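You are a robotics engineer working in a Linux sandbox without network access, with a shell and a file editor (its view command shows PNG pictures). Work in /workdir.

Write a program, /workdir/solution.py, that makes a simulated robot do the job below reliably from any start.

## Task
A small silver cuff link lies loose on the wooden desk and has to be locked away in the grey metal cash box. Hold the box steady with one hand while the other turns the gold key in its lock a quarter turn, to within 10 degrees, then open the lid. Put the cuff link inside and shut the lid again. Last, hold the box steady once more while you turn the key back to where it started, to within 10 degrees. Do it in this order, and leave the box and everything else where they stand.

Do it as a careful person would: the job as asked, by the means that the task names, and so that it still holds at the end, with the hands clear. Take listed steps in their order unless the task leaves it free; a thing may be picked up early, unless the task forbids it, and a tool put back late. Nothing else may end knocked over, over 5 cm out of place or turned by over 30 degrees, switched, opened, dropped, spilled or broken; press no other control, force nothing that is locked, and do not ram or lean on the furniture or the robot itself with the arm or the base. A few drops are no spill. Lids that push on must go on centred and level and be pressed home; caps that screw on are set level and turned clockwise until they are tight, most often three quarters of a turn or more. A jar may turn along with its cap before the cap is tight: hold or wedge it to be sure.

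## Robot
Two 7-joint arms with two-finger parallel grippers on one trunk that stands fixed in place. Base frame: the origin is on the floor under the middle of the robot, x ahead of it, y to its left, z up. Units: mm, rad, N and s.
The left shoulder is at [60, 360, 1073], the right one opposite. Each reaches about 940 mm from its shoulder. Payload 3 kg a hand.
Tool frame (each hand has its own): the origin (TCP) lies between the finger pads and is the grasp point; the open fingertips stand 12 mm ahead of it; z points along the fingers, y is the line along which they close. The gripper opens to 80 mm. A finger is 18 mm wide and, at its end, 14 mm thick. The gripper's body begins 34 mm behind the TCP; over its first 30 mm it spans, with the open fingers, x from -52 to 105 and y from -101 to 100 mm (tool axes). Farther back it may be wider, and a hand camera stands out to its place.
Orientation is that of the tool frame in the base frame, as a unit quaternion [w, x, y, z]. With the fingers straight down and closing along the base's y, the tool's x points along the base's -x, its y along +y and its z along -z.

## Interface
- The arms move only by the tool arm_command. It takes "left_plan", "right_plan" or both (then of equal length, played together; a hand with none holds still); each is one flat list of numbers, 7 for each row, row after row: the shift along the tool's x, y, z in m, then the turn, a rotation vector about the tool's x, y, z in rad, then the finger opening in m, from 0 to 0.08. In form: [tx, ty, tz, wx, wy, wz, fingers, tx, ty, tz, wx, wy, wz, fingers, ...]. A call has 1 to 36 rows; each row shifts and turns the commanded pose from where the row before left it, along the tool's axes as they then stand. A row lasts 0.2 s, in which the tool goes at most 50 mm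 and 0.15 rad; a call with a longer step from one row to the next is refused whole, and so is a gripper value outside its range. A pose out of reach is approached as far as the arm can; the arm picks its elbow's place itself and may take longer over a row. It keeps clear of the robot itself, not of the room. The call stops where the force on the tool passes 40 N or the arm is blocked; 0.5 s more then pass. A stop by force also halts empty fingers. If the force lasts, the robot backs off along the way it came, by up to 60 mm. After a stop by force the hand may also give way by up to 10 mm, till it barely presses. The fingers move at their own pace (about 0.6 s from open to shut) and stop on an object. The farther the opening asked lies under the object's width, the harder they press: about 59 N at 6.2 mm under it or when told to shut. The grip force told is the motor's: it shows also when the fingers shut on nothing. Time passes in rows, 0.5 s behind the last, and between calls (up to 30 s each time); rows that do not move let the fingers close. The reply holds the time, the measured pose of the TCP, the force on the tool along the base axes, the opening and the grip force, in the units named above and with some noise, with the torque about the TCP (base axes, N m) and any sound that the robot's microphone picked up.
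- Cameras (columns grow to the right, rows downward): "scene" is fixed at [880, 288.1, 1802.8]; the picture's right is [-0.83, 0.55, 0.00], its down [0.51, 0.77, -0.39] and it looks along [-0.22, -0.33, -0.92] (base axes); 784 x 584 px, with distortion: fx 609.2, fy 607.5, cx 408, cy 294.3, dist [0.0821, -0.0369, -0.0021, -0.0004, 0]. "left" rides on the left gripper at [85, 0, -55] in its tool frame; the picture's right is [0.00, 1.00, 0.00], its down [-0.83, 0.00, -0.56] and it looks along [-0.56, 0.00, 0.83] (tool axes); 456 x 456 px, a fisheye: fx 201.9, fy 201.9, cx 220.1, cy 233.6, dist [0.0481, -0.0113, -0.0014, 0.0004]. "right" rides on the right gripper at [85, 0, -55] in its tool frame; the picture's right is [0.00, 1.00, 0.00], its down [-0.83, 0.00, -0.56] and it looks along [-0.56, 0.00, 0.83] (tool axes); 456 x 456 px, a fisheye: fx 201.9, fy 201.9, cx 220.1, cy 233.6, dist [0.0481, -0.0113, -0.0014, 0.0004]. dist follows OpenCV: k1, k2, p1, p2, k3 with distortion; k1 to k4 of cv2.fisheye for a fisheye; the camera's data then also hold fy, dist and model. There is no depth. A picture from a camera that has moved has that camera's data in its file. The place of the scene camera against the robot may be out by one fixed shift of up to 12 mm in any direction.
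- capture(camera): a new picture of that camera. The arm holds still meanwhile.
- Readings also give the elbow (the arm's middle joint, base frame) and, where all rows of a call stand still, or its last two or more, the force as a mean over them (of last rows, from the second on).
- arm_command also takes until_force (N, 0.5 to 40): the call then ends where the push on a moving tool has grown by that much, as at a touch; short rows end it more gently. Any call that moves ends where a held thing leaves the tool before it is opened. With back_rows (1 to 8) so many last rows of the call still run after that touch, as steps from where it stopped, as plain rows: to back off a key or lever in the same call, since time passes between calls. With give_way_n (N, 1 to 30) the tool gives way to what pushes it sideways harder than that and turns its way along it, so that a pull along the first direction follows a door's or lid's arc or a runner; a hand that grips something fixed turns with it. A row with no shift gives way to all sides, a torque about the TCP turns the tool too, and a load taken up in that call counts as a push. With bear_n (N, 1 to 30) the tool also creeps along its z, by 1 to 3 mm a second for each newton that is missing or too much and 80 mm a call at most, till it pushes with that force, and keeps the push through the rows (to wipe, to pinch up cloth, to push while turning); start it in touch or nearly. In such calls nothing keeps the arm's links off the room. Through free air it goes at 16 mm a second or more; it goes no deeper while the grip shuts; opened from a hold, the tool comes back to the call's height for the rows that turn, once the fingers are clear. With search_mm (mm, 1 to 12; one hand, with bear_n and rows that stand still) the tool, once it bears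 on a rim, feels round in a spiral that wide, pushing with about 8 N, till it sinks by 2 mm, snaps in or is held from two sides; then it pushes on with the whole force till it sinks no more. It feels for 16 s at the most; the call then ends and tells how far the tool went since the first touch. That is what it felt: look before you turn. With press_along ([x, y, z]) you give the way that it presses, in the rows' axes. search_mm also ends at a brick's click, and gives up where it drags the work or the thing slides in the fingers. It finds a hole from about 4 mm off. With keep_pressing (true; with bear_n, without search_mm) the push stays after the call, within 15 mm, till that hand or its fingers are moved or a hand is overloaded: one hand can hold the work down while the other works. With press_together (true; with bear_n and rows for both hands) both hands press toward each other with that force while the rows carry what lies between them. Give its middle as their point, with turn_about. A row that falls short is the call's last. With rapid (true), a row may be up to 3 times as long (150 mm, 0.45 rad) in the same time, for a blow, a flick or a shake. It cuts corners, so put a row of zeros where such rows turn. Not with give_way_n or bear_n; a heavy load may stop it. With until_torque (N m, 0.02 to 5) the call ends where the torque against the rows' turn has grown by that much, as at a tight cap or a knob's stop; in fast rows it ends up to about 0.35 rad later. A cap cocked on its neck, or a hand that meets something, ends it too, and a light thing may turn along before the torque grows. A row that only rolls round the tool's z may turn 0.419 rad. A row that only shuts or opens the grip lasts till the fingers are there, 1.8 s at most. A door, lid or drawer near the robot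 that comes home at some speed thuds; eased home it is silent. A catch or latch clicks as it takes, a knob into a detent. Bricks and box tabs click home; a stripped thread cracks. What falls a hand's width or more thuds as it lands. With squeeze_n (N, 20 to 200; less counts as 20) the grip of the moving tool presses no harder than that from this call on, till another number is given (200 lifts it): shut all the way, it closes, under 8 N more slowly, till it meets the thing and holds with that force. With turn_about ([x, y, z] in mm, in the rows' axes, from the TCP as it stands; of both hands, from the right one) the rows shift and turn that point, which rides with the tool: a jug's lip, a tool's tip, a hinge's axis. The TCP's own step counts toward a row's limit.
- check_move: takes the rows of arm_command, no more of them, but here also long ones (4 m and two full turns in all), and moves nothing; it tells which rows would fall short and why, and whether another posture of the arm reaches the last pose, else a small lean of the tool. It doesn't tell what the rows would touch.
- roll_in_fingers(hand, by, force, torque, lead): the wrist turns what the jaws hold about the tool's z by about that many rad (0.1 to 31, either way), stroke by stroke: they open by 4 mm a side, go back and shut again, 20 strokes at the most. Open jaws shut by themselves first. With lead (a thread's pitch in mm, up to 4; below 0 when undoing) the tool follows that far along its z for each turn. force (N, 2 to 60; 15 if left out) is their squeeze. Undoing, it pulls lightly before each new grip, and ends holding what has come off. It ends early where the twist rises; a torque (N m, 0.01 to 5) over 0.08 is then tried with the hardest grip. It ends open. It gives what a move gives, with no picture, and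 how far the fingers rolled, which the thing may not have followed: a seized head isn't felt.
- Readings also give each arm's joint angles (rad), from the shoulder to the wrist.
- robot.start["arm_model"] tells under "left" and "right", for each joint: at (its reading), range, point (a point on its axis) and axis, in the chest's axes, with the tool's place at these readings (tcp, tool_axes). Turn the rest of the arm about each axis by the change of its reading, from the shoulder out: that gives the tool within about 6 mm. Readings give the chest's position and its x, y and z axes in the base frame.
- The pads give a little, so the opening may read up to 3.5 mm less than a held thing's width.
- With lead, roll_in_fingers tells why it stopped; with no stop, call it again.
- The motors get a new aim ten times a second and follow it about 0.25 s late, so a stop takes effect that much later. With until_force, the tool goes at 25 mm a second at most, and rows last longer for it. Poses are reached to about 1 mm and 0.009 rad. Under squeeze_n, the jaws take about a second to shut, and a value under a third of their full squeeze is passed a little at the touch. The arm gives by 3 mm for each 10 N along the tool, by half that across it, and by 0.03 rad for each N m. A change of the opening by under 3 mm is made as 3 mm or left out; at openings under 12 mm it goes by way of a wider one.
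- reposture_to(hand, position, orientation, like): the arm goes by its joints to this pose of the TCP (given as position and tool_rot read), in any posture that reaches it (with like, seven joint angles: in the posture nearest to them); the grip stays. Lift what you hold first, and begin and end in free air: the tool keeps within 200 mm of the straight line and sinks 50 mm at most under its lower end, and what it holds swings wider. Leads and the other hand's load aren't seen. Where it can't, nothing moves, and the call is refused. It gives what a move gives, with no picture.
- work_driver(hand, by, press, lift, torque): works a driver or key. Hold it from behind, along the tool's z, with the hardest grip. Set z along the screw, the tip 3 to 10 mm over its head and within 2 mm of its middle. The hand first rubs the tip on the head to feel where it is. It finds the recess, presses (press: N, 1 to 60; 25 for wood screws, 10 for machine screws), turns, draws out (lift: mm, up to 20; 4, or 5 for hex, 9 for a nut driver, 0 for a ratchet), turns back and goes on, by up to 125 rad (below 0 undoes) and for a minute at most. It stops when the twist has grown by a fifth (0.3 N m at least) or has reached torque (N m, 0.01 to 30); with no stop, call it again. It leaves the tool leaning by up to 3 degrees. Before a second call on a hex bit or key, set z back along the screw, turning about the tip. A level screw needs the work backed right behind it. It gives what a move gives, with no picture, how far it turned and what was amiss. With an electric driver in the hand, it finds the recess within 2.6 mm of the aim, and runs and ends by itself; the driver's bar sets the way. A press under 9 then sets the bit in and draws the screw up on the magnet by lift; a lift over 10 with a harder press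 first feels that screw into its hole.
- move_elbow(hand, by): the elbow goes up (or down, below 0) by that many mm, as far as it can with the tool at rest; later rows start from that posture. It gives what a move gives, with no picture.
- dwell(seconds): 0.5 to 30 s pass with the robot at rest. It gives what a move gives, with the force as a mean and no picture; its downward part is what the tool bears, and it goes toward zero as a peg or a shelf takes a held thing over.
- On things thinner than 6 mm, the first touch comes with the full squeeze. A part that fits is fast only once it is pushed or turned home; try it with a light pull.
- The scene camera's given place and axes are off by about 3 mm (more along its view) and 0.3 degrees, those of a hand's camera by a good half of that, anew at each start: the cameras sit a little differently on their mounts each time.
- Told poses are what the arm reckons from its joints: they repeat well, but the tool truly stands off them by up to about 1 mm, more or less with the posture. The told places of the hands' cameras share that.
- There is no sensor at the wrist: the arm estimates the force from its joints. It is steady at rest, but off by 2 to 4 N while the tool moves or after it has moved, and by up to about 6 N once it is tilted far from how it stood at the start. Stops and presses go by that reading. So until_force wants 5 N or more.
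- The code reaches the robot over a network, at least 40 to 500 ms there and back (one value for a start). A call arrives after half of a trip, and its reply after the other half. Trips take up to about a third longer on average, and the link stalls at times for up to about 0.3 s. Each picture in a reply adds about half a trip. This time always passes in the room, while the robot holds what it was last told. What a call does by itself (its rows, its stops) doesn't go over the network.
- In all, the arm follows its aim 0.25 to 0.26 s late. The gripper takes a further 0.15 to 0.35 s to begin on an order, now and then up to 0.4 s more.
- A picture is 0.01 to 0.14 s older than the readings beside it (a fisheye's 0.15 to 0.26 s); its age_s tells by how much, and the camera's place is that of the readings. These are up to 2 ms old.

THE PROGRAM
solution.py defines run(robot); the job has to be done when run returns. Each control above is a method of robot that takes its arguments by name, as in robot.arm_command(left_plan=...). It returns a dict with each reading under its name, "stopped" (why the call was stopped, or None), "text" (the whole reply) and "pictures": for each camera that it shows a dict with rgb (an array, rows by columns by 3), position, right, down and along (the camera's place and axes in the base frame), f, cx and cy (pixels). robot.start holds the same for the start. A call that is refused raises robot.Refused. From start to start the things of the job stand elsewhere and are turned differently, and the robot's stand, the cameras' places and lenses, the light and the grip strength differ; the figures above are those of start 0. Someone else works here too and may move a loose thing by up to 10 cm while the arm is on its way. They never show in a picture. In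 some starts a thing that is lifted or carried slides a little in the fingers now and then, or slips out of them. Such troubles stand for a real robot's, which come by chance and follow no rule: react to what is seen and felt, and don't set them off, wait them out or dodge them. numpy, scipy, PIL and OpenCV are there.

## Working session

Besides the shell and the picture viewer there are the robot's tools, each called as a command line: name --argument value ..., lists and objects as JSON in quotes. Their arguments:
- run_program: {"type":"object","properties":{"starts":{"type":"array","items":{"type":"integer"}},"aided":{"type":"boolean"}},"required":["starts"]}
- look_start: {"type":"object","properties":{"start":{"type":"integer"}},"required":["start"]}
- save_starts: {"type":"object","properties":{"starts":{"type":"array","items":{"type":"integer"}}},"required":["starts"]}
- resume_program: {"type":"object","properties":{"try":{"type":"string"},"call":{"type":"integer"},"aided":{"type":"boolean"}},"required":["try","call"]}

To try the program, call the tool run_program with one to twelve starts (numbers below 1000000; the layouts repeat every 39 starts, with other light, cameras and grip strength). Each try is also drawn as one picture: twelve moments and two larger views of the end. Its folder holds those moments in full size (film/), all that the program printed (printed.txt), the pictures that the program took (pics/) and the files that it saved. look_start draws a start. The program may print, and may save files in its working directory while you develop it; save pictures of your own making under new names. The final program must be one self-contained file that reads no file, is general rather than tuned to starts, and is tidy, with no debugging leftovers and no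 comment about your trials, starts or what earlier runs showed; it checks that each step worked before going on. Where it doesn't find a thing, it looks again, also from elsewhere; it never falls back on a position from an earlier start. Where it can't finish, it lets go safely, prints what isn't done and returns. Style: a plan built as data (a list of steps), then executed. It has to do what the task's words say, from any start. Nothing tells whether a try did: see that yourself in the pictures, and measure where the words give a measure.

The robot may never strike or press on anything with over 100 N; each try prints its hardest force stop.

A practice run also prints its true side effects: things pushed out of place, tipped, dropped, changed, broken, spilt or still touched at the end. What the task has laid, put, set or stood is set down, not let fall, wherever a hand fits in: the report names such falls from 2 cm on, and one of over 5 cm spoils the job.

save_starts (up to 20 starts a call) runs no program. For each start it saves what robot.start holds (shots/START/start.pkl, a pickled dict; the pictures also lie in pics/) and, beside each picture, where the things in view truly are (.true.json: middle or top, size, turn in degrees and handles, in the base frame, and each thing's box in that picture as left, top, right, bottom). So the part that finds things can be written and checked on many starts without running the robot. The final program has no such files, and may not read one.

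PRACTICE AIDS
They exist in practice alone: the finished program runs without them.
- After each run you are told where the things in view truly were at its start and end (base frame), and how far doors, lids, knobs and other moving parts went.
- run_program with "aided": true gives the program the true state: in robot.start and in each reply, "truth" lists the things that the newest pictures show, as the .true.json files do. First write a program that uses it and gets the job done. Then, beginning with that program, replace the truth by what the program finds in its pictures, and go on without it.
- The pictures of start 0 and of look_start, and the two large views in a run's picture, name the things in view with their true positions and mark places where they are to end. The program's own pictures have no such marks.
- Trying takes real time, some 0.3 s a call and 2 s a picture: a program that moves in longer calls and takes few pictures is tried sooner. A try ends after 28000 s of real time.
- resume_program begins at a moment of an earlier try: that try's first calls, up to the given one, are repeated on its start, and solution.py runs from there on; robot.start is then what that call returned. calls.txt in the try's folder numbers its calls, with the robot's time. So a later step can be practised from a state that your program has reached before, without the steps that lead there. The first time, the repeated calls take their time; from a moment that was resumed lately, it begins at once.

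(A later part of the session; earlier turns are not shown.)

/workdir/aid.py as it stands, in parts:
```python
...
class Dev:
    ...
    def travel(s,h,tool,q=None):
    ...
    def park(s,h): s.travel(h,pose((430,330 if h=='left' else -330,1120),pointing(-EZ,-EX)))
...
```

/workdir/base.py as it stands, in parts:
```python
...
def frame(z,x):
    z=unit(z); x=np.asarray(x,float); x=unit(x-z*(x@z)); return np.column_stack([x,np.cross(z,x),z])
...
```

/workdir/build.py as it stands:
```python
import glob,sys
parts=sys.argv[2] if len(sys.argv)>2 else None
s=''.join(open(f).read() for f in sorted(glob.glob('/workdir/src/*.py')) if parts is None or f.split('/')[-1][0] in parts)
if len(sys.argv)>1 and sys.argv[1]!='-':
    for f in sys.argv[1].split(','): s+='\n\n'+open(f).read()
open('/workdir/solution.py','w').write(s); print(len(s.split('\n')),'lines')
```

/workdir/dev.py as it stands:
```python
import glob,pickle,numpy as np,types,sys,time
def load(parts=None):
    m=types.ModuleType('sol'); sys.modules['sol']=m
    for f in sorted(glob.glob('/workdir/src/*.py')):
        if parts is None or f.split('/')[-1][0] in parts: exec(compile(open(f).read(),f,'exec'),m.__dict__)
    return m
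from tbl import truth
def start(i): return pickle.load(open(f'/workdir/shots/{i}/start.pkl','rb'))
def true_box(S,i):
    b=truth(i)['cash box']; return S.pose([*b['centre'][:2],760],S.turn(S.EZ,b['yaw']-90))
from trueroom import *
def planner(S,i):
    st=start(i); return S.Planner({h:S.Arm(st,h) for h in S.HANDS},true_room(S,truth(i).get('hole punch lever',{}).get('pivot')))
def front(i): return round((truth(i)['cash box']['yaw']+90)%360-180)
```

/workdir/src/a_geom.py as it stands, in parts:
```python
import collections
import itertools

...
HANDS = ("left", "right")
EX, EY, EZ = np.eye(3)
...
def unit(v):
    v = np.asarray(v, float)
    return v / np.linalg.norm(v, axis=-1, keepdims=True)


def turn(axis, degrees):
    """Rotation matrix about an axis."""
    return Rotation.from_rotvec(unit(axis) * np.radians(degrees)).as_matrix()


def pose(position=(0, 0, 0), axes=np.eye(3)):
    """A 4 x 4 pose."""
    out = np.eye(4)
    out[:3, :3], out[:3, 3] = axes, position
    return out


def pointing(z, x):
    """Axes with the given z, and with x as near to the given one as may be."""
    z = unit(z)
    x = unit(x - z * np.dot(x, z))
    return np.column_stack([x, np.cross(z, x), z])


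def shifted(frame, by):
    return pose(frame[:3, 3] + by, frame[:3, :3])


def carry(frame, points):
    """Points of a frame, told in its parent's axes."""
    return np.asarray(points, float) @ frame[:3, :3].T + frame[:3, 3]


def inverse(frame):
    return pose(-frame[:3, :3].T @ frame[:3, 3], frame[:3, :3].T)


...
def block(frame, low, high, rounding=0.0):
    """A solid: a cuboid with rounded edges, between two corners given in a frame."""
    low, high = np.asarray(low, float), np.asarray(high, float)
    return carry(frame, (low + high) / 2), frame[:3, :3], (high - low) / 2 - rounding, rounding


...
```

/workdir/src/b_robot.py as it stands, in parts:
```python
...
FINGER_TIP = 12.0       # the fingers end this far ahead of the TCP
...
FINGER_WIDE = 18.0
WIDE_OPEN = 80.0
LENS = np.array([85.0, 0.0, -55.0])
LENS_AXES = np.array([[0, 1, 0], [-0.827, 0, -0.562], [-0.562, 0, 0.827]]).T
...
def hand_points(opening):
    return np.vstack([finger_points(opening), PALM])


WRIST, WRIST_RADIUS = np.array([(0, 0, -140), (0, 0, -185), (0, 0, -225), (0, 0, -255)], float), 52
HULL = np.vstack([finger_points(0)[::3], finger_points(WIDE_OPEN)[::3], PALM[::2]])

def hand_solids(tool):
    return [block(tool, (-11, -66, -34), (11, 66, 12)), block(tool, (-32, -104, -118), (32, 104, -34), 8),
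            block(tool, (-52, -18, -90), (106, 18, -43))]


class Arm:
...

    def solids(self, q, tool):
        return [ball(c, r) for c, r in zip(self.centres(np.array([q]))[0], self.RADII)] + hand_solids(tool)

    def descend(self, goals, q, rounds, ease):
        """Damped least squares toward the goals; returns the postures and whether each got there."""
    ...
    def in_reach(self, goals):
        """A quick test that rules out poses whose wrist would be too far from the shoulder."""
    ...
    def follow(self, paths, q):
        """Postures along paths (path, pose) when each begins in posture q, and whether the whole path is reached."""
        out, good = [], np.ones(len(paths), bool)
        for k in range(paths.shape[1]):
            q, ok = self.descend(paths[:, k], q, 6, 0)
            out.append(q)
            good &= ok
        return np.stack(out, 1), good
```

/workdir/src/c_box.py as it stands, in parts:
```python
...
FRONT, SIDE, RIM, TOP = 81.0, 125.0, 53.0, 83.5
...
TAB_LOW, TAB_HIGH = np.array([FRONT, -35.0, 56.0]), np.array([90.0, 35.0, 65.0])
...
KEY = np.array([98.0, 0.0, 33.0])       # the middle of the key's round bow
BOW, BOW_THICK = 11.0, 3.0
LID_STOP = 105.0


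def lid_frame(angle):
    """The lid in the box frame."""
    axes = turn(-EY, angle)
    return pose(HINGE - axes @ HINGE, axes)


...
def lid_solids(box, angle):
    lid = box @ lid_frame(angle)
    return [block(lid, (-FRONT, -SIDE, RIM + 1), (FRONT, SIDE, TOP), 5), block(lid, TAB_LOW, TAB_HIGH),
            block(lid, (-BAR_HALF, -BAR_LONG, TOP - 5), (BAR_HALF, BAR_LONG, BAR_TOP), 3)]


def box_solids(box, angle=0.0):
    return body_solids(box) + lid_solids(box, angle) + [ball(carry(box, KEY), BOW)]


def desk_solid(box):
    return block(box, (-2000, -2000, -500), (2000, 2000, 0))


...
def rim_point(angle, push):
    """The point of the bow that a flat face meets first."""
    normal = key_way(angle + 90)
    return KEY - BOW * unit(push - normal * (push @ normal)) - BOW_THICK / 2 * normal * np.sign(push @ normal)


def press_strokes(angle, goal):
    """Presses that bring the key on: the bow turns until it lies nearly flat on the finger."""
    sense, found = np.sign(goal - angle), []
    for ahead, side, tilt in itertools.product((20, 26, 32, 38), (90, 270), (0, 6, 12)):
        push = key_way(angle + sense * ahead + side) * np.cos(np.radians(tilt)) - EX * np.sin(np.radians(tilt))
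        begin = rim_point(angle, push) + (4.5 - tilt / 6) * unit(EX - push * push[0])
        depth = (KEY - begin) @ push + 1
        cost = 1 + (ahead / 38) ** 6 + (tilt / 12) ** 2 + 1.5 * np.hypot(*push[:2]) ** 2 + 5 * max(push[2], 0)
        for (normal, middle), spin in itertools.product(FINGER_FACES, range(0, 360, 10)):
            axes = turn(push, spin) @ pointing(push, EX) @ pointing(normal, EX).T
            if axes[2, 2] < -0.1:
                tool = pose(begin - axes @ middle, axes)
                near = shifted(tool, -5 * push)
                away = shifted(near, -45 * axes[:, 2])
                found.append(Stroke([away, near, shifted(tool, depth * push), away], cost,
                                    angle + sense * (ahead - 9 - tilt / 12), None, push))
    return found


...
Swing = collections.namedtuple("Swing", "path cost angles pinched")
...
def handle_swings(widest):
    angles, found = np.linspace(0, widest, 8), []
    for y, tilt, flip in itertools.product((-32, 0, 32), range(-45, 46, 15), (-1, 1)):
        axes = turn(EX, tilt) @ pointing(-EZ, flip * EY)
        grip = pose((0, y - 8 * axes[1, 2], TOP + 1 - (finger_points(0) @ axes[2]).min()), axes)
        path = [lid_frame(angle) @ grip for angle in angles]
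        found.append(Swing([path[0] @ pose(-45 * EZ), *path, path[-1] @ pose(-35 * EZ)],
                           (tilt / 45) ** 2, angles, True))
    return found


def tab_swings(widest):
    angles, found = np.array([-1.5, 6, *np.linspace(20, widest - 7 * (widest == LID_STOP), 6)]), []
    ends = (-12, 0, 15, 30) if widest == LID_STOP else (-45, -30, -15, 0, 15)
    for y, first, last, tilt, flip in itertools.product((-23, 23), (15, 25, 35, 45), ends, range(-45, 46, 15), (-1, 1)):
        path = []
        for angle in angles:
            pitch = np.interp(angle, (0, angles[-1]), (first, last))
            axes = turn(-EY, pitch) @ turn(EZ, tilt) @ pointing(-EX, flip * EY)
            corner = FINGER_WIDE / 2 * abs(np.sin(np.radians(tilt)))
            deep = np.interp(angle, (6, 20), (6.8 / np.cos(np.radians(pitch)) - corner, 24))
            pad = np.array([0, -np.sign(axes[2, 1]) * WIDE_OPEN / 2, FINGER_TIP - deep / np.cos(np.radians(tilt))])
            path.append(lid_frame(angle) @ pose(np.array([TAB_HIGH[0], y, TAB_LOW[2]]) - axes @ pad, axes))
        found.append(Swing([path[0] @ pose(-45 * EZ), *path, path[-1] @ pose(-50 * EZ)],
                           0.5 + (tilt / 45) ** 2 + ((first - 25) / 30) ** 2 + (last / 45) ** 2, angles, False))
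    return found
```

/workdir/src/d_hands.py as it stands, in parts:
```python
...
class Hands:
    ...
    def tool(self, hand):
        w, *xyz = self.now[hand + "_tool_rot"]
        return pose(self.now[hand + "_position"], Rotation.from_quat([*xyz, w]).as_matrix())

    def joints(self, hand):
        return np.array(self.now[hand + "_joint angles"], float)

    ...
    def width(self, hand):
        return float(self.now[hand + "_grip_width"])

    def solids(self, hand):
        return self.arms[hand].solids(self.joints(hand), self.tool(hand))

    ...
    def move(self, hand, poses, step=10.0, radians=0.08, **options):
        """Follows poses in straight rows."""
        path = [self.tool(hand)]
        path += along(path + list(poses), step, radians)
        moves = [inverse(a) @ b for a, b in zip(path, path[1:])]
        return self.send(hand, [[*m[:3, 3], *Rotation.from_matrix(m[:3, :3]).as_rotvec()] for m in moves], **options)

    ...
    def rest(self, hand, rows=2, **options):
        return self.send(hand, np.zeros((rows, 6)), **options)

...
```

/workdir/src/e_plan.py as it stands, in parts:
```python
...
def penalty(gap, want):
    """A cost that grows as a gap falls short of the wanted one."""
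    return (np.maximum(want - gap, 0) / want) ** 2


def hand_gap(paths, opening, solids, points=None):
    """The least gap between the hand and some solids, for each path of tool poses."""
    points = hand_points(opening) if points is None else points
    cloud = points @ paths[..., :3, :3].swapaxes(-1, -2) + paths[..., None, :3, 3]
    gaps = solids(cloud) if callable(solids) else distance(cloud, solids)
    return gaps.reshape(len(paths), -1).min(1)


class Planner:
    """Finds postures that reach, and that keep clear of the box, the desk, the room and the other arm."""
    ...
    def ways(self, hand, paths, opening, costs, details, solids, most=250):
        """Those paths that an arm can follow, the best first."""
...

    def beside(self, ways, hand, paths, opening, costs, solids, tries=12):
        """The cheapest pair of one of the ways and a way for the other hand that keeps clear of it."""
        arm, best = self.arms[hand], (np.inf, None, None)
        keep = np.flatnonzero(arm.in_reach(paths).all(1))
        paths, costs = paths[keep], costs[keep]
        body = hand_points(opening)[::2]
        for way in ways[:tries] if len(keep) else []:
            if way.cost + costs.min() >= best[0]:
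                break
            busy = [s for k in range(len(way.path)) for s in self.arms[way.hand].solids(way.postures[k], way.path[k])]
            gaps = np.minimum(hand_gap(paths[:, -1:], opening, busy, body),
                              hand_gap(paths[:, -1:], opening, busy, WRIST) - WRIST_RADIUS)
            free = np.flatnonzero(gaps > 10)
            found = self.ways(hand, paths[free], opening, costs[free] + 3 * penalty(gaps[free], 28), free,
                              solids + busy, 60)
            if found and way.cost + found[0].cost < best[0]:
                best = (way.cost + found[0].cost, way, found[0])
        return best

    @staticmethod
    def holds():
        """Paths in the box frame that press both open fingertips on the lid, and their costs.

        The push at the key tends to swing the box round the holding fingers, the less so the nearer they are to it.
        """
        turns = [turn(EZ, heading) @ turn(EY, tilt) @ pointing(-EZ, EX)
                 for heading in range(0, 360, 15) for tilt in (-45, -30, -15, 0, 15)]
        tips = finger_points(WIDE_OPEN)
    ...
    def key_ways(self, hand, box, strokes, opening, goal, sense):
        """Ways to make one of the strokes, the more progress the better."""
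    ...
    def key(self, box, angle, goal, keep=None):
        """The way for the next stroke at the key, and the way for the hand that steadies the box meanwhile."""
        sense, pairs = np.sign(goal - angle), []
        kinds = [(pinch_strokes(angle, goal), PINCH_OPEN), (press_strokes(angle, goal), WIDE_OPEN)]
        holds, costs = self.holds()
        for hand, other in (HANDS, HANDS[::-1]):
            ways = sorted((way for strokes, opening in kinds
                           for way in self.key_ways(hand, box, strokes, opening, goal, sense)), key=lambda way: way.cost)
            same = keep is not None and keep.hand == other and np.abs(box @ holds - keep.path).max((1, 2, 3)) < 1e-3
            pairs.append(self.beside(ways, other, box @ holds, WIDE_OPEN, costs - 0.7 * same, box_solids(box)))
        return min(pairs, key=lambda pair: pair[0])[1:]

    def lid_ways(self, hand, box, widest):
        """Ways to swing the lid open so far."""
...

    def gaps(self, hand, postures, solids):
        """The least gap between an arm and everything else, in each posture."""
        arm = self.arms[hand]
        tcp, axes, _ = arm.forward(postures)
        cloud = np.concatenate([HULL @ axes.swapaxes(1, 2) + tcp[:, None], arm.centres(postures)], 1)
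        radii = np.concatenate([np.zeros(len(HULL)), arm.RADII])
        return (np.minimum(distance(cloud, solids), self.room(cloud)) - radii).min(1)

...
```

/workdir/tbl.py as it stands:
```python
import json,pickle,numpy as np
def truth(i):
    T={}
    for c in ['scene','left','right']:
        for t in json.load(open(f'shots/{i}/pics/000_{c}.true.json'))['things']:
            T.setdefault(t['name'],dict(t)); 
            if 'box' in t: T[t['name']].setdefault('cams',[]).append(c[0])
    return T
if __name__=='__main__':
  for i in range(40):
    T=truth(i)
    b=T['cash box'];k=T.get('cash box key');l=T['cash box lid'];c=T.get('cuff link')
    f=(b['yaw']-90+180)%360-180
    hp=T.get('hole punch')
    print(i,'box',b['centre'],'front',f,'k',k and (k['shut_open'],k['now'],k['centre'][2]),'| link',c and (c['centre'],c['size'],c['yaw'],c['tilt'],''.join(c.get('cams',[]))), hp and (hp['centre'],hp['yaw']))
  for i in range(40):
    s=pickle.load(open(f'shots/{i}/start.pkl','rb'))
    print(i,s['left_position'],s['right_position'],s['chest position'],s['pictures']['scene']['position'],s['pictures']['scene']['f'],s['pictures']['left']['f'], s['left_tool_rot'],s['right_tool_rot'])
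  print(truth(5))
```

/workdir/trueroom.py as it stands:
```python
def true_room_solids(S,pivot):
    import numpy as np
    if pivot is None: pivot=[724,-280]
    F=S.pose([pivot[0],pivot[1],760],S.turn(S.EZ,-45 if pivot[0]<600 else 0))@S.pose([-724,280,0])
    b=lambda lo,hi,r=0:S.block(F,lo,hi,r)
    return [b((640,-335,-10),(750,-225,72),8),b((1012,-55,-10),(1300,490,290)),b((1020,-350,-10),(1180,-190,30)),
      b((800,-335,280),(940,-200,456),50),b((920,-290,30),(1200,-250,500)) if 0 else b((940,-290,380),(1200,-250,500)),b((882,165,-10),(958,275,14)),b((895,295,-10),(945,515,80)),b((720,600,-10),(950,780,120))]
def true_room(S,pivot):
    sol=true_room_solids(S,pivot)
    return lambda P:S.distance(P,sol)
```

View /workdir/v/a.jpg

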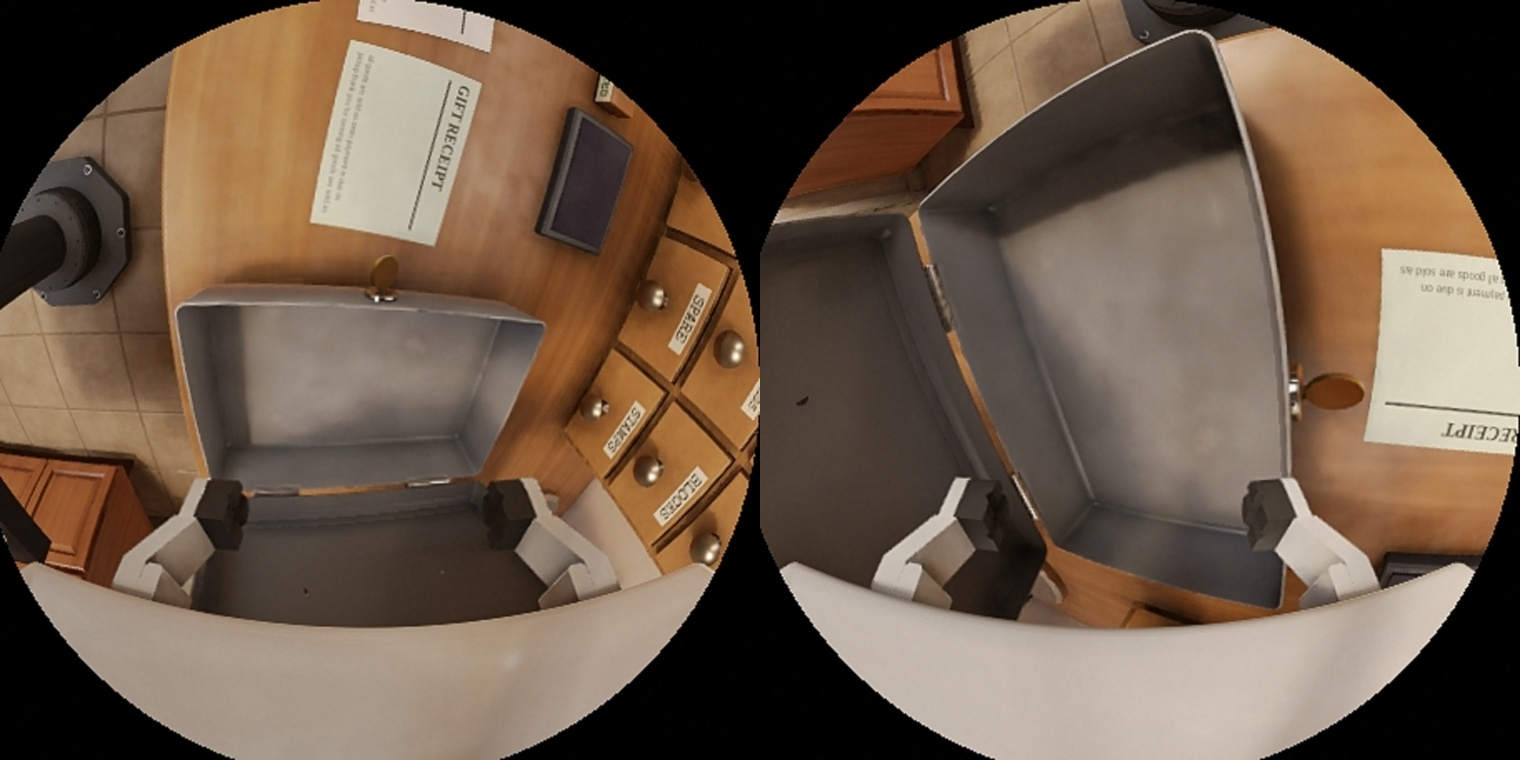

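```bash
cd /workdir
python3 - <<'E'
s=open('src/c_box.py').read()
s=s.replace('''        cost = 1 + (ahead / 38) ** 6 + (tilt / 12) ** 2 + 1.5 * np.hypot(*push[:2]) ** 2 + 5 * max(push[2], 0)
''','''        lever = abs(np.cross(rim_point(angle, push) - KEY, push)[0])
        cost = 1 + ((10 - lever) / 1.3) ** 2 + 1.5 * np.hypot(*push[:2]) ** 2 + 5 * max(push[2], 0)
''').replace("itertools.product((20, 26, 32, 38), (90, 270), (0, 6, 12))","itertools.product((20, 25, 30, 35, 42, 50), (90, 270), (-6, 0, 4, 8, 13))")
s=s.replace("(4.5 - tilt / 6)","(4.5 - abs(tilt) / 6)").replace("ahead - 9 - tilt / 12","ahead - 9 - abs(tilt) / 12")
s=s.replace('''    angles, found = np.linspace(0, widest, 8), []
    for y, tilt, flip in itertools.product((-32, 0, 32), range(-45, 46, 15), (-1, 1)):''','''    angles, found = np.linspace(0, min(widest, LID_LEANS), 8), []
    for y, tilt, flip in itertools.product((-32, 0, 32), range(-50, 51, 10), (-1, 1)):''')
s=s.replace("*path, path[-1] @ pose(-35 * EZ)],","*path, path[-1] @ pose(-(50 if widest == LID_STOP else 0) * EZ)],")
s=s.replace("*path, path[-1] @ pose(-50 * EZ)],","*path, path[-1] @ pose(-(50 if widest == LID_STOP else 0) * EZ)],")
s=s.replace("LID_STOP = 105.0\n","LID_LEANS, LID_STOP = 92.0, 105.0        # from the first angle on, the lid leans back by its own weight\nWALL = 3.0\n")
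s+='''

# ---------------------------------------------------------------- the cuff link

LINK_GRIP = 20.0        # the TCP's height over the surface on which the link stands
LINK_OPEN, LINK_FREE = 46.0, 30.0


def downward_axes(headings, tilts):
    """Tool axes that point down: all headings, upright and tilted to every side."""
    leans = [np.eye(3)] + [turn(turn(EZ, side) @ EX, tilt) for tilt in tilts for side in range(0, 360, 45)]
    return np.array([lean @ turn(EZ, heading) @ pointing(-EZ, EX) for lean in leans for heading in headings])


def link_places():
    """Paths in the box frame that set the link down inside, their costs, and how far the rim keeps it off the floor."""
    points, paths, costs, lifts = hand_points(LINK_FREE), [], [], []
    spots = np.array([(x, y, WALL + LINK_GRIP) for x in (-25, 0, 25, 48) for y in (-92, -65, -30, 0, 30, 65, 92)])
    for axes in downward_axes(range(0, 360, 15), (12, 24)):
        cloud = points @ axes.T + spots[:, None]
        inside = (np.abs(cloud[..., :2]) < [FRONT - 9, SIDE - 9]).all(2)
        for spot, lift in zip(spots, (np.where(inside, WALL + 2, RIM + 3) - cloud[..., 2]).max(1).clip(0)):
            if lift < 10:
                paths.append([pose(spot + 70 * EZ, axes), pose(spot + lift * EZ, axes)])
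                costs.append(lift / 4 + 6 * (1 + axes[2, 2]) + (spot[0] / 70) ** 2 + (spot[1] / 130) ** 2)
                lifts.append(lift)
    return np.array(paths), np.array(costs), np.array(lifts)
'''
open('src/c_box.py','w').write(s)

s=open('src/e_plan.py').read()
i=s.index('    def beside('); j=s.index('    @staticmethod')
s=s[:i]+'''    def beside(self, way, poses, hand, paths, opening, costs, solids):
        """The cheapest way for a hand that keeps clear of the other hand, at some poses of that one's way."""
        keep = np.flatnonzero(self.arms[hand].in_reach(paths).all(1))
        if not len(keep):
            return None
        busy = [s for k in poses for s in self.arms[way.hand].solids(way.postures[k], way.path[k], way.opening)]
        gaps = np.minimum(hand_gap(paths[keep], opening, busy, hand_points(opening)[::2]),
                          hand_gap(paths[keep], opening, busy, WRIST) - WRIST_RADIUS)
        keep, gaps = keep[gaps > 10], gaps[gaps > 10]
        found = self.ways(hand, paths[keep], opening, costs[keep] + 3 * penalty(gaps, 28), keep, solids + busy, 60)
        return found[0] if found else None

    @staticmethod
    def best_pair(ways, partner, tries=14):
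        """The way that is cheapest together with its partner, if any has one."""
        best = (np.inf, None, None)
        for way in sorted(ways, key=lambda way: way.cost)[:tries]:
            other = partner(way) if way.cost + 1 < best[0] else None
            if other and way.cost + other.cost < best[0]:
                best = (way.cost + other.cost, way, other)
        return best

'''+s[j:]
s=s.replace('''            ways = sorted((way for strokes, opening in kinds
                           for way in self.key_ways(hand, box, strokes, opening, goal, sense)), key=lambda way: way.cost)
''','''            ways = [way for strokes, opening in kinds for way in self.key_ways(hand, box, strokes, opening, goal, sense)]
''').replace('''            pairs.append(self.beside(ways, other, box @ holds, WIDE_OPEN, costs - 0.7 * same, box_solids(box)))
''','''            pairs.append(self.best_pair(ways, lambda way: self.beside(
                way, range(4), other, box @ holds, WIDE_OPEN, costs - 0.7 * same, box_solids(box))))
''')
j=s.index('    def gaps(')
s=s[:j]+'''    def lid_and_link(self, box, carriers):
        """A way to open the lid, a way for one of the carriers to set the link down, and the lid's angle meanwhile.

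        The lid is laid back on its stop if an arm can do that; else one hand holds it up for the other.
        """
        paths, costs, _ = link_places()
        options = []
        for angle, dislike in ((LID_STOP, 0), (72, 2), (60, 5)):
            if options and min(option[0] for option in options) < dislike + 2:
                break
            solids = lid_solids(box, angle)
            gaps = hand_gap(box @ paths, LINK_FREE, solids, HULL)
            free, price = box @ paths[gaps > 6], (costs + 3 * penalty(gaps, 25))[gaps > 6]
            for carrier, hand in itertools.product(carriers, HANDS):
                if angle == LID_STOP:
                    places = self.ways(carrier, free, LINK_FREE, price, price, solids)
                    pair = self.best_pair(self.lid_ways(hand, box, angle) if places else [], lambda _: places[0])
                elif hand != carrier:
                    pair = self.best_pair(self.lid_ways(hand, box, angle), lambda way: self.beside(
                        way, [-1], carrier, free, LINK_FREE, price, solids))
                else:
                    continue
                options.append((pair[0] + dislike, *pair[1:], angle))
        return min(options, key=lambda option: option[0])[1:]

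'''+s[j:]
open('src/e_plan.py','w').write(s)
s=open('src/b_robot.py').read()
s=s.replace('''def hand_solids(tool):
    return [block(tool, (-11, -66, -34), (11, 66, 12)), block''','''def hand_solids(tool, opening):
    wide = opening / 2 + 26
    return [block(tool, (-11, -wide, -34), (11, wide, 12)), block''').replace('''    def solids(self, q, tool):''','''    def solids(self, q, tool, opening):''').replace("+ hand_solids(tool)","+ hand_solids(tool, opening)")
s=s.replace("q, ok = self.descend(paths[:, k], q, 6, 0)","q, ok = self.descend(paths[:, k], q, 10, 0.1)")
open('src/b_robot.py','w').write(s)
s=open('src/d_hands.py').read()
s=s.replace("self.joints(hand), self.tool(hand))","self.joints(hand), self.tool(hand), self.width(hand))")
open('src/d_hands.py','w').write(s)
E
cat > t_lid.py <<'E'
from dev import *
S=load()
for i in map(int,sys.argv[1:]):
    P=planner(S,i); B=true_box(S,i); t=time.time(); out=f'{i:2} x{B[0,3]:.0f} f{front(i):4}'
    w,p,a=P.lid_and_link(B,['left'])
    if w:
        T=S.inverse(B)@p.path[1]; out+=f' {a:.0f} {w.hand[0]}{"H" if w.detail.pinched else "T"}{w.cost:.1f} place {p.cost:.1f} at {T[0,3]:.0f},{T[1,3]:.0f},{T[2,3]:.0f} t{np.degrees(np.arccos(-T[2,2])):.0f}'
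    print(out,f'{time.time()-t:.0f}s',flush=True)
E
export OMP_NUM_THREADS=1; (timeout 570 python3 t_lid.py $(seq 0 19) > /tmp/a.txt 2>&1 &  timeout 570 python3 t_lid.py $(seq 20 38) > /tmp/b.txt 2>&1; wait); cat /tmp/a.txt /tmp/b.txt
```

```text
 0 x793 f 119 105 rH3.0 place 0.2 at 25,30,23 t0 1s
 1 x775 f -83 105 lH0.2 place 0.2 at 0,-30,23 t0 1s
 2 x848 f-178 3s
 3 x809 f -71 105 rH1.0 place 2.1 at 25,-92,26 t12 1s
 4 x707 f-171 105 lT2.6 place 0.0 at 0,0,23 t0 2s
 5 x741 f -25 105 rH0.2 place 1.7 at 25,-30,23 t12 2s
 6 x723 f -87 105 lH0.2 place 0.1 at 0,0,23 t0 2s
 7 x742 f  77 105 lT0.9 place 0.0 at 0,0,23 t0 2s
 8 x823 f 104 72 rH1.8 place 0.6 at 48,0,23 t12 2s
 9 x831 f-131 3s
10 x713 f  -7 105 rH0.3 place 0.6 at 0,0,23 t24 2s
11 x764 f  92 105 lT2.0 place 0.0 at 0,0,23 t0 1s
12 x841 f -94 105 lH0.4 place 0.3 at 0,-65,23 t0 1s
13 x738 f-117 105 lH0.5 place 0.0 at 0,0,23 t0 2s
14 x866 f  68 2s
15 x806 f-115 105 lT1.4 place 0.3 at 0,-65,23 t0 2s
16 x750 f  20 105 lH0.3 place 0.6 at 25,0,24 t12 2s
17 x820 f  96 72 rH2.1 place 0.7 at 48,65,23 t0 2s
18 x895 f 108 1s
19 x848 f 162 2s
20 x761 f  80 60 rH0.9 place 3.9 at 48,65,31 t12 3s
21 x755 f-106 105 lH0.2 place 0.1 at 0,-30,23 t0 1s
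22 x756 f -92 105 lH0.1 place 0.0 at 0,0,23 t0 1s
23 x792 f -98 105 lH0.2 place 0.3 at -0,-65,23 t0 1s
24 x809 f 130 72 rT0.7 place 4.0 at 48,-65,31 t12 2s
25 x657 f 149 105 rT0.7 place 0.4 at 25,-30,23 t0 2s
26 x840 f 135 3s
27 x791 f  12 2s
28 x705 f 127 105 rH3.5 place 0.0 at 0,0,23 t0 1s
29 x751 f 111 72 rH1.8 place 0.5 at 48,0,23 t0 3s
/workdir/t_lid.py:7: RuntimeWarning: invalid value encountered in arccos
  T=S.inverse(B)@p.path[1]; out+=f' {a:.0f} {w.hand[0]}{"H" if w.detail.pinched else "T"}{w.cost:.1f} place {p.cost:.1f} at {T[0,3]:.0f},{T[1,3]:.0f},{T[2,3]:.0f} t{np.degrees(np.arccos(-T[2,2])):.0f}'
30 x678 f 151 105 rT1.4 place 0.0 at 0,0,23 tnan 2s
31 x718 f -75 105 lH0.2 place 0.1 at 0,0,23 t0 2s
32 x664 f-151 105 lT0.7 place 0.0 at 0,0,23 t0 2s
33 x857 f  81 72 rH3.2 place 3.7 at 25,65,31 t12 2s
34 x733 f  39 105 lH0.2 place 0.6 at 25,0,24 t12 2s
35 x748 f-108 105 lH0.2 place 0.0 at 0,0,23 t0 2s
36 x704 f-112 105 lH0.4 place 0.0 at 0,0,23 t0 2s
37 x831 f -87 105 lH0.6 place 0.4 at 0,-65,23 t0 1s
38 x796 f -94 105 lH0.2 place 0.1 at 0,-30,23 t0 1s
```

```bash
cd /workdir; python3 - <<'E'
s=open('src/c_box.py').read()
i=s.index('def tab_swings'); j=s.index('# ---------------------------------------------------------------- the cuff link')
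s=s[:i]+'''def tab_swings(widest):
    """Once the lid is ajar, the finger goes in deeper, and it may slide along under the rim to the lid's corner."""
    full, found = widest == LID_STOP, []
    angles = np.array([-1.5, 6, *np.linspace(20, widest - 7 * full, 6)])
    lids = [lid_frame(angle) for angle in angles]
    for side, reach, first, last, tilt, flip in itertools.product(
            (-1, 1), (23, 100), (15, 28, 42), (-12, 0, 15) if full else (-45, -25, -5), range(-60, 61, 15), (-1, 1)):
        path = []
        for angle, lid in zip(angles, lids):
            pitch = np.interp(angle, (0, 20, angles[-1]), (first, first - 20 if reach < 35 else min(first - 20, 8), last))
            slant = np.interp(angle, (6, angles[-1]), (np.clip(tilt, -40, 40), tilt))
            axes = turn(-EY, pitch) @ turn(EZ, slant) @ pointing(-EX, flip * EY)
            corner = FINGER_WIDE / 2 * abs(np.sin(np.radians(slant)))
            deep = np.interp(angle, (6, 20), (6.8 / np.cos(np.radians(pitch)) - corner, 24 - corner / 2))
            pad = np.array([0, -np.sign(axes[2, 1]) * WIDE_OPEN / 2, FINGER_TIP - deep / np.cos(np.radians(slant))])
            edge = np.array([TAB_HIGH[0], side * np.interp(angle, (20, 50), (23, reach)), TAB_LOW[2]])
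            path.append(lid @ pose(edge - axes @ pad, axes))
        cost = 0.5 + (tilt / 50) ** 2 + ((first - 25) / 30) ** 2 + (last / 45) ** 2 + reach / 200
        found.append(Swing([path[0] @ pose(-45 * EZ), *path, path[-1] @ pose(-50 * full * EZ)], cost, angles, False))
    return found


'''+s[j:]
s=s.replace("for x in (-25, 0, 25, 48) for y","for x in (-40, -20, 0, 25, 48) for y").replace("(12, 24))","(12, 24, 34))").replace("-(50 if widest == LID_STOP else 0) * EZ","-50 * (widest == LID_STOP) * EZ")
s=s.replace("def tab_swings(","@functools.cache\ndef tab_swings(").replace("def link_places(","@functools.cache\ndef link_places(")
open('src/c_box.py','w').write(s)
s=open('src/a_geom.py').read().replace("import itertools","import functools\nimport itertools"); open('src/a_geom.py','w').write(s)
s=open('src/e_plan.py').read()
s=s.replace("way, [-1], carrier, free, LINK_FREE, price, solids))","way, [-1], carrier, free, LINK_FREE, price, solids), 60)")
open('src/e_plan.py','w').write(s)
E
sed -i 's/np.arccos(-T\[2,2\])/np.arccos(min(1,-T[2,2]))/' t_lid.py
export OMP_NUM_THREADS=1; (timeout 570 python3 t_lid.py 2 9 14 18 19 8 17 > /tmp/a.txt 2>&1 &  timeout 570 python3 t_lid.py 26 27 20 24 33 0 28 29 > /tmp/b.txt 2>&1; wait); cat /tmp/a.txt /tmp/b.txt
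```

```text
 2 x848 f-178 72 rT3.4 place 2.9 at 48,-65,31 t12 3s
 9 x831 f-131 105 lT1.2 place 0.3 at 0,-65,23 t0 1s
14 x866 f  68 105 lT4.1 place 1.4 at 25,92,23 t0 1s
18 x895 f 108 0s
19 x848 f 162 72 rT2.2 place 2.9 at 48,-65,31 t12 2s
 8 x823 f 104 72 rH1.8 place 0.6 at 48,0,23 t12 1s
17 x820 f  96 72 rH2.1 place 0.7 at 48,65,23 t0 1s
26 x840 f 135 72 rT2.3 place 3.6 at 48,-65,31 t12 3s
27 x791 f  12 1s
20 x761 f  80 105 lT1.2 place 0.3 at -0,65,23 t0 1s
24 x809 f 130 72 rT1.2 place 3.1 at 48,-65,31 t12 2s
33 x857 f  81 105 lT5.0 place 2.1 at 25,92,26 t12 1s
 0 x793 f 119 105 rH3.0 place 0.2 at 25,30,23 t0 1s
28 x705 f 127 105 rT2.2 place 0.0 at 0,0,23 t0 1s
29 x751 f 111 105 rT3.4 place 0.0 at 0,0,23 t0 1s
```

```bash
cd /workdir
cat > src/f_eyes.py <<'E'


# ---------------------------------------------------------------- pictures

DESK = 760.0


class Picture:
    """A picture with its camera's place and lens. For a hand's camera, opening is that of its fingers."""

    def __init__(self, data, opening=None):
        self.rgb = np.asarray(data["rgb"], np.float32)
        self.frame = pose(data["position"], np.column_stack([data["right"], data["down"], data["along"]]))
        self.focal, self.centre = np.array([data["f"], data["fy"]]), np.array([data["cx"], data["cy"]])
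        self.dist, self.fisheye, self.opening = np.array(data["dist"], float), data["model"] == "fisheye", opening
        self.position = self.frame[:3, 3]

    def pixels(self, points):
        x, y, z = np.moveaxis(carry(inverse(self.frame), points), -1, 0)
        k = self.dist
        if self.fisheye:
            r = np.hypot(x, y) + 1e-9
            t = np.arctan2(r, z)
            gain = t * np.polyval([*k[3::-1], 1], t * t) / r
            u, v = x * gain, y * gain
        else:
            x, y = x / np.maximum(z, 1), y / np.maximum(z, 1)
            r2 = x * x + y * y
            gain = np.polyval([k[4], k[1], k[0], 1], np.minimum(r2, 1))
            u = x * gain + 2 * k[2] * x * y + k[3] * (r2 + 2 * x * x)
            v = y * gain + 2 * k[3] * x * y + k[2] * (r2 + 2 * y * y)
        return np.stack([u, v], -1) * self.focal + self.centre

    def shows(self, points):
        """Whether points are in view, and not behind the camera's own hand."""
        pixels = self.pixels(points)
        seen = ((pixels > 2) & (pixels < np.array(self.rgb.shape[1::-1]) - 3)).all(-1)
        if self.fisheye:
            x, y, z = np.moveaxis(carry(inverse(self.frame), points) @ LENS_AXES.T, -1, 0)
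            steps = LENS[0] / np.maximum(-x, 1e-3)
            across, ahead = np.abs(y * steps), LENS[2] + z * steps
            finger = (ahead < 27) & (across > self.opening / 2 - 9) & (across < self.opening / 2 + 36)
            seen &= ~(finger | (ahead < -22)) & (np.linalg.norm(pixels - self.centre, axis=-1) < 1.06 * self.focal[0])
        return seen

    def colours(self, points):
        """The colours at points, given as an array of rows and columns."""
        u, v = np.moveaxis(np.float32(self.pixels(points)), -1, 0)
        return cv2.remap(self.rgb, u, v, cv2.INTER_CUBIC, borderMode=cv2.BORDER_REPLICATE)


def level_grid(centre, half, step):
    """A level grid of points round a centre."""
    x, y = np.meshgrid(*(np.arange(-h, h + step / 2, step) for h in np.broadcast_to(half, 2)), indexing="ij")
    return np.stack([x, y, 0 * x], -1) + centre
E
python3 - <<'E'
s=open('src/e_plan.py').read()
j=s.index('    def gaps(')
s=s[:j]+'''    def look(self, hand, target, toward, far, solids, within=50):
        """A way to put a hand's camera at about that distance from a target, on the side that is given."""
        sides = np.array([turn(EZ, heading) @ turn(EY, -height) @ EX
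                          for height in (25, 40, 55, 70, 85) for heading in range(0, 360, 20 if height < 80 else 90)])
        off = np.degrees(np.arccos(np.clip(sides @ unit(toward), -1, 1)))
        paths, costs = [], []
        for side, miss in zip(sides[off < within], off[off < within]):
            for spin, scale, aim in itertools.product(range(0, 360, 30), (1, 1.3), (0, 25)):
                axes = turn(side, spin) @ pointing(-side, EZ + EX) @ turn(EX, -aim) @ LENS_AXES.T
                paths.append([pose(target + scale * far * side - axes @ LENS, axes)])
                costs.append((miss / 25) ** 2 + 3 * (scale - 1) + aim / 50)
        paths = np.array(paths)
        gaps = hand_gap(paths, WIDE_OPEN, solids, HULL)
        keep = gaps > 18
        found = self.ways(hand, paths[keep], WIDE_OPEN, (costs + 3 * penalty(gaps, 50))[keep], gaps[keep], solids, 100)
        return found[0] if found else None

'''+s[j:]
open('src/e_plan.py','w').write(s)
E
cat > p_see.py <<'E'
def run(robot):
    D=Dev(robot); H=D.H; box=D.box; out={'box':box,'truth':T(robot.start),'start':{k:v for k,v in robot.start.items()}}
    def shot(h):
        H.rest(h,1); p=robot.capture(camera=h)['pictures'][h]; return (p,H.width(h),[s for g in HANDS for s in H.solids(g)])
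    for h in HANDS:
        t=H.tool(h); d=box[:3,3]-t[:3,3]; head=np.degrees(np.arctan2(d[1],d[0]))+(25 if h=='left' else -25)
        A=turn(EZ,np.clip(head,-45,45))@turn(EY,-22)@pointing(-EZ,-EX); c=pose(t[:3,3]+[-10,0,20],A); right,down=(A@LENS_AXES).T[:2]; out[h]=[]
        for by in (0*right,65*right,65*down,-65*right,-65*down):
            st=H.move(h,[shifted(c,by)],40,.14)
            if st: print(h,st)
            out[h].append(shot(h))
        D.park(h)
    sol=box_solids(box)+[desk_solid(box)]; out['looks']=[]
    link=np.array(T(robot.start)['cuff link']['centre'])
    for h in HANDS:
        for name,tg,to,far in (('front',carry(box,KEY),box[:3,:3]@[1,0,1.2],190),('back',carry(box,KEY*[-1,1,1]),box[:3,:3]@[-1,0,2],230),('link',link,[-.3,0,1],170)):
            if name=='back' and h=='right' and any(n[0]=='back' for n in out['looks']) or name=='link' and h=='right': continue
            w=D.P.look(h,tg,to,far,sol)
            if w is None or w.cost>8: print(h,name,'none'); continue
            try: D.travel(h,w.path[0],w.postures[0])
            except Exception as e: print(h,name,repr(e)[:100]); continue
            out['looks'].append((name,h,shot(h)))
        D.park(h)
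    pickle.dump(out,open('shots.pkl','wb'))
E
python3 build.py trueroom.py,aid.py,p_see.py
```

```text
834 lines
```

run_program --starts '[1,25,18,7]' --aided true

```text
start 1: the program ran to its end; ended at 58 s after 55 calls; force stops 0; side effects: none; picture: runs/023_start1/film.png
truly, at the start (base frame, mm): cash box middle [775.0, -13.0, 786.0], turned 7.0 degrees; cash box key middle [788.0, -110.0, 793.0], turned to 0.0 degrees (shut 0.0, open 90.0); cash box lid middle [775.0, -15.0, 836.0], turned to -0.0 degrees (shut 0.0, open 105.0); cuff link middle [668.0, 479.0, 768.0], turned -55.0 degrees; hole punch lever middle [685.0, -280.0, 818.0], turned to -0.0 degrees (shut 0.0, open 16.0); hole punch middle [695.0, -280.0, 779.0], turned -90.0 degrees
truly, at the end (base frame, mm): cash box middle [775.0, -13.0, 786.0], turned 7.0 degrees; cash box key middle [788.0, -110.0, 793.0], turned to 0.0 degrees (shut 0.0, open 90.0); cash box lid middle [775.0, -15.0, 836.0], turned to -0.0 degrees (shut 0.0, open 105.0); cuff link middle [668.0, 479.0, 768.0], turned -55.0 degrees; hole punch lever middle [685.0, -280.0, 818.0], turned to -0.0 degrees (shut 0.0, open 16.0); hole punch middle [695.0, -280.0, 779.0], turned -90.0 degrees
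truly, parts that move: cash box key turns from 0 (shut) to 90 (open) degrees: 0 at the start, 0 to 0 on the way, 0 at the end; cash box lid turns from 0 (shut) to 105 (open) degrees: -0 at the start, -0 to -0 on the way, -0 at the end; hole punch lever turns from 0 (shut) to 16 (open) degrees: -0 at the start, -0 to -0 on the way, -0 at the end; slides drawer slides from 0 (shut) to 150 (open) mm: 0 at the start, 0 to 0 on the way, 0 at the end; thread drawer slides from 0 (shut) to 150 (open) mm: 0 at the start, 0 to 0 on the way, 0 at the end; blocks drawer slides from 0 (shut) to 150 (open) mm: 0 at the start, 0 to 0 on the way, 0 at the end; old cards drawer slides from 0 (shut) to 150 (open) mm: 0 at the start, 0 to 0 on the way, 0 at the end; top drawer slides from 0 (shut) to 315 (open) mm: 0 at the start, 0 to 0 on the way, 0 at the end

start 25: the program ran to its end; ended at 67 s after 56 calls; force stops 0; side effects: none; picture: runs/023_start25/film.png
truly, at the start (base frame, mm): cash box middle [657.0, -197.0, 787.0], turned -121.0 degrees; cash box key middle [573.0, -147.0, 793.0], turned to 0.0 degrees (shut 0.0, open 90.0); cash box lid middle [655.0, -196.0, 837.0], turned to -0.0 degrees (shut 0.0, open 105.0); cuff link middle [795.0, 22.0, 768.0], turned 70.0 degrees; hole punch lever middle [428.0, -399.0, 818.0], turned to -0.0 degrees (shut 0.0, open 16.0); hole punch middle [435.0, -407.0, 779.0], turned -135.0 degrees
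truly, at the end (base frame, mm): cash box middle [657.0, -197.0, 787.0], turned -121.0 degrees; cash box key middle [573.0, -147.0, 793.0], turned to 0.0 degrees (shut 0.0, open 90.0); cash box lid middle [655.0, -196.0, 837.0], turned to -0.0 degrees (shut 0.0, open 105.0); cuff link middle [795.0, 22.0, 768.0], turned 70.0 degrees; hole punch lever middle [428.0, -399.0, 818.0], turned to -0.0 degrees (shut 0.0, open 16.0); hole punch middle [435.0, -407.0, 779.0], turned -135.0 degrees
truly, parts that move: cash box key turns from 0 (shut) to 90 (open) degrees: 0 at the start, 0 to 0 on the way, 0 at the end; cash box lid turns from 0 (shut) to 105 (open) degrees: -0 at the start, -0 to -0 on the way, -0 at the end; hole punch lever turns from 0 (shut) to 16 (open) degrees: -0 at the start, -0 to -0 on the way, -0 at the end; top drawer slides from 0 (shut) to 315 (open) mm: 0 at the start, 0 to 0 on the way, 0 at the end; blocks drawer slides from 0 (shut) to 150 (open) mm: 0 at the start, 0 to 0 on the way, 0 at the end; slides drawer slides from 0 (shut) to 150 (open) mm: 0 at the start, 0 to 0 on the way, 0 at the end; old cards drawer slides from 0 (shut) to 150 (open) mm: 0 at the start, 0 to 0 on the way, 0 at the end; thread drawer slides from 0 (shut) to 150 (open) mm: 0 at the start, 0 to 0 on the way, 0 at the end

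start 18: the program ran to its end; ended at 71 s after 61 calls; force stops 0; side effects: none; picture: runs/023_start18/film.png
truly, at the start (base frame, mm): cash box middle [895.0, -44.0, 786.0], turned -162.0 degrees; cash box key middle [865.0, 49.0, 793.0], turned to 0.0 degrees (shut 0.0, open 90.0); cash box lid middle [894.0, -42.0, 836.0], turned to -0.0 degrees (shut 0.0, open 105.0); cuff link middle [695.0, 121.0, 768.0], turned -44.0 degrees; hole punch lever middle [735.0, -280.0, 818.0], turned to -0.0 degrees (shut 0.0, open 16.0); hole punch middle [745.0, -280.0, 779.0], turned -90.0 degrees
truly, at the end (base frame, mm): cash box middle [895.0, -44.0, 786.0], turned -162.0 degrees; cash box key middle [865.0, 49.0, 793.0], turned to 0.0 degrees (shut 0.0, open 90.0); cash box lid middle [894.0, -42.0, 836.0], turned to -0.0 degrees (shut 0.0, open 105.0); cuff link middle [695.0, 121.0, 768.0], turned -44.0 degrees; hole punch lever middle [735.0, -280.0, 818.0], turned to -0.0 degrees (shut 0.0, open 16.0)
truly, parts that move: cash box key turns from 0 (shut) to 90 (open) degrees: 0 at the start, 0 to 0 on the way, 0 at the end; cash box lid turns from 0 (shut) to 105 (open) degrees: -0 at the start, -0 to -0 on the way, -0 at the end; hole punch lever turns from 0 (shut) to 16 (open) degrees: -0 at the start, -0 to -0 on the way, -0 at the end; blocks drawer slides from 0 (shut) to 150 (open) mm: 0 at the start, 0 to 0 on the way, 0 at the end; old cards drawer slides from 0 (shut) to 150 (open) mm: 0 at the start, 0 to 0 on the way, 0 at the end; stamps drawer slides from 0 (shut) to 150 (open) mm: 0 at the start, 0 to 0 on the way, 0 at the end; slides drawer slides from 0 (shut) to 150 (open) mm: 0 at the start, 0 to 0 on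 the way, 0 at the end; spare drawer slides from 0 (shut) to 150 (open) mm: 0 at the start, 0 to 0 on the way, 0 at the end

start 7: the program ran to its end; ended at 67 s after 60 calls; force stops 0; side effects: none; picture: runs/023_start7/film.png
truly, at the start (base frame, mm): cash box middle [742.0, 19.0, 786.0], turned 167.0 degrees; cash box key middle [764.0, 115.0, 793.0], turned to 0.0 degrees (shut 0.0, open 90.0); cash box lid middle [742.0, 21.0, 836.0], turned to -0.0 degrees (shut 0.0, open 105.0); cuff link middle [639.0, 507.0, 768.0], turned 122.0 degrees; hole punch lever middle [685.0, -230.0, 818.0], turned to -0.0 degrees (shut 0.0, open 16.0); hole punch middle [695.0, -230.0, 779.0], turned -90.0 degrees
truly, at the end (base frame, mm): cash box middle [742.0, 19.0, 786.0], turned 167.0 degrees; cash box key middle [764.0, 115.0, 793.0], turned to 0.0 degrees (shut 0.0, open 90.0); cash box lid middle [742.0, 21.0, 836.0], turned to -0.0 degrees (shut 0.0, open 105.0); cuff link middle [639.0, 507.0, 768.0], turned 122.0 degrees; hole punch lever middle [685.0, -230.0, 818.0], turned to -0.0 degrees (shut 0.0, open 16.0)
truly, parts that move: cash box key turns from 0 (shut) to 90 (open) degrees: 0 at the start, 0 to 0 on the way, 0 at the end; cash box lid turns from 0 (shut) to 105 (open) degrees: -0 at the start, -0 to -0 on the way, -0 at the end; hole punch lever turns from 0 (shut) to 16 (open) degrees: -0 at the start, -0 to -0 on the way, -0 at the end; old cards drawer slides from 0 (shut) to 150 (open) mm: 0 at the start, 0 to 0 on the way, 0 at the end; blocks drawer slides from 0 (shut) to 150 (open) mm: 0 at the start, 0 to 0 on the way, 0 at the end; spare drawer slides from 0 (shut) to 150 (open) mm: 0 at the start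, 0 to 0 on the way, 0 at the end; stamps drawer slides from 0 (shut) to 150 (open) mm: 0 at the start, 0 to 0 on the way, 0 at the end; thread drawer slides from 0 (shut) to 150 (open) mm: 0 at the start, 0 to 0 on the way, 0 at the end
```

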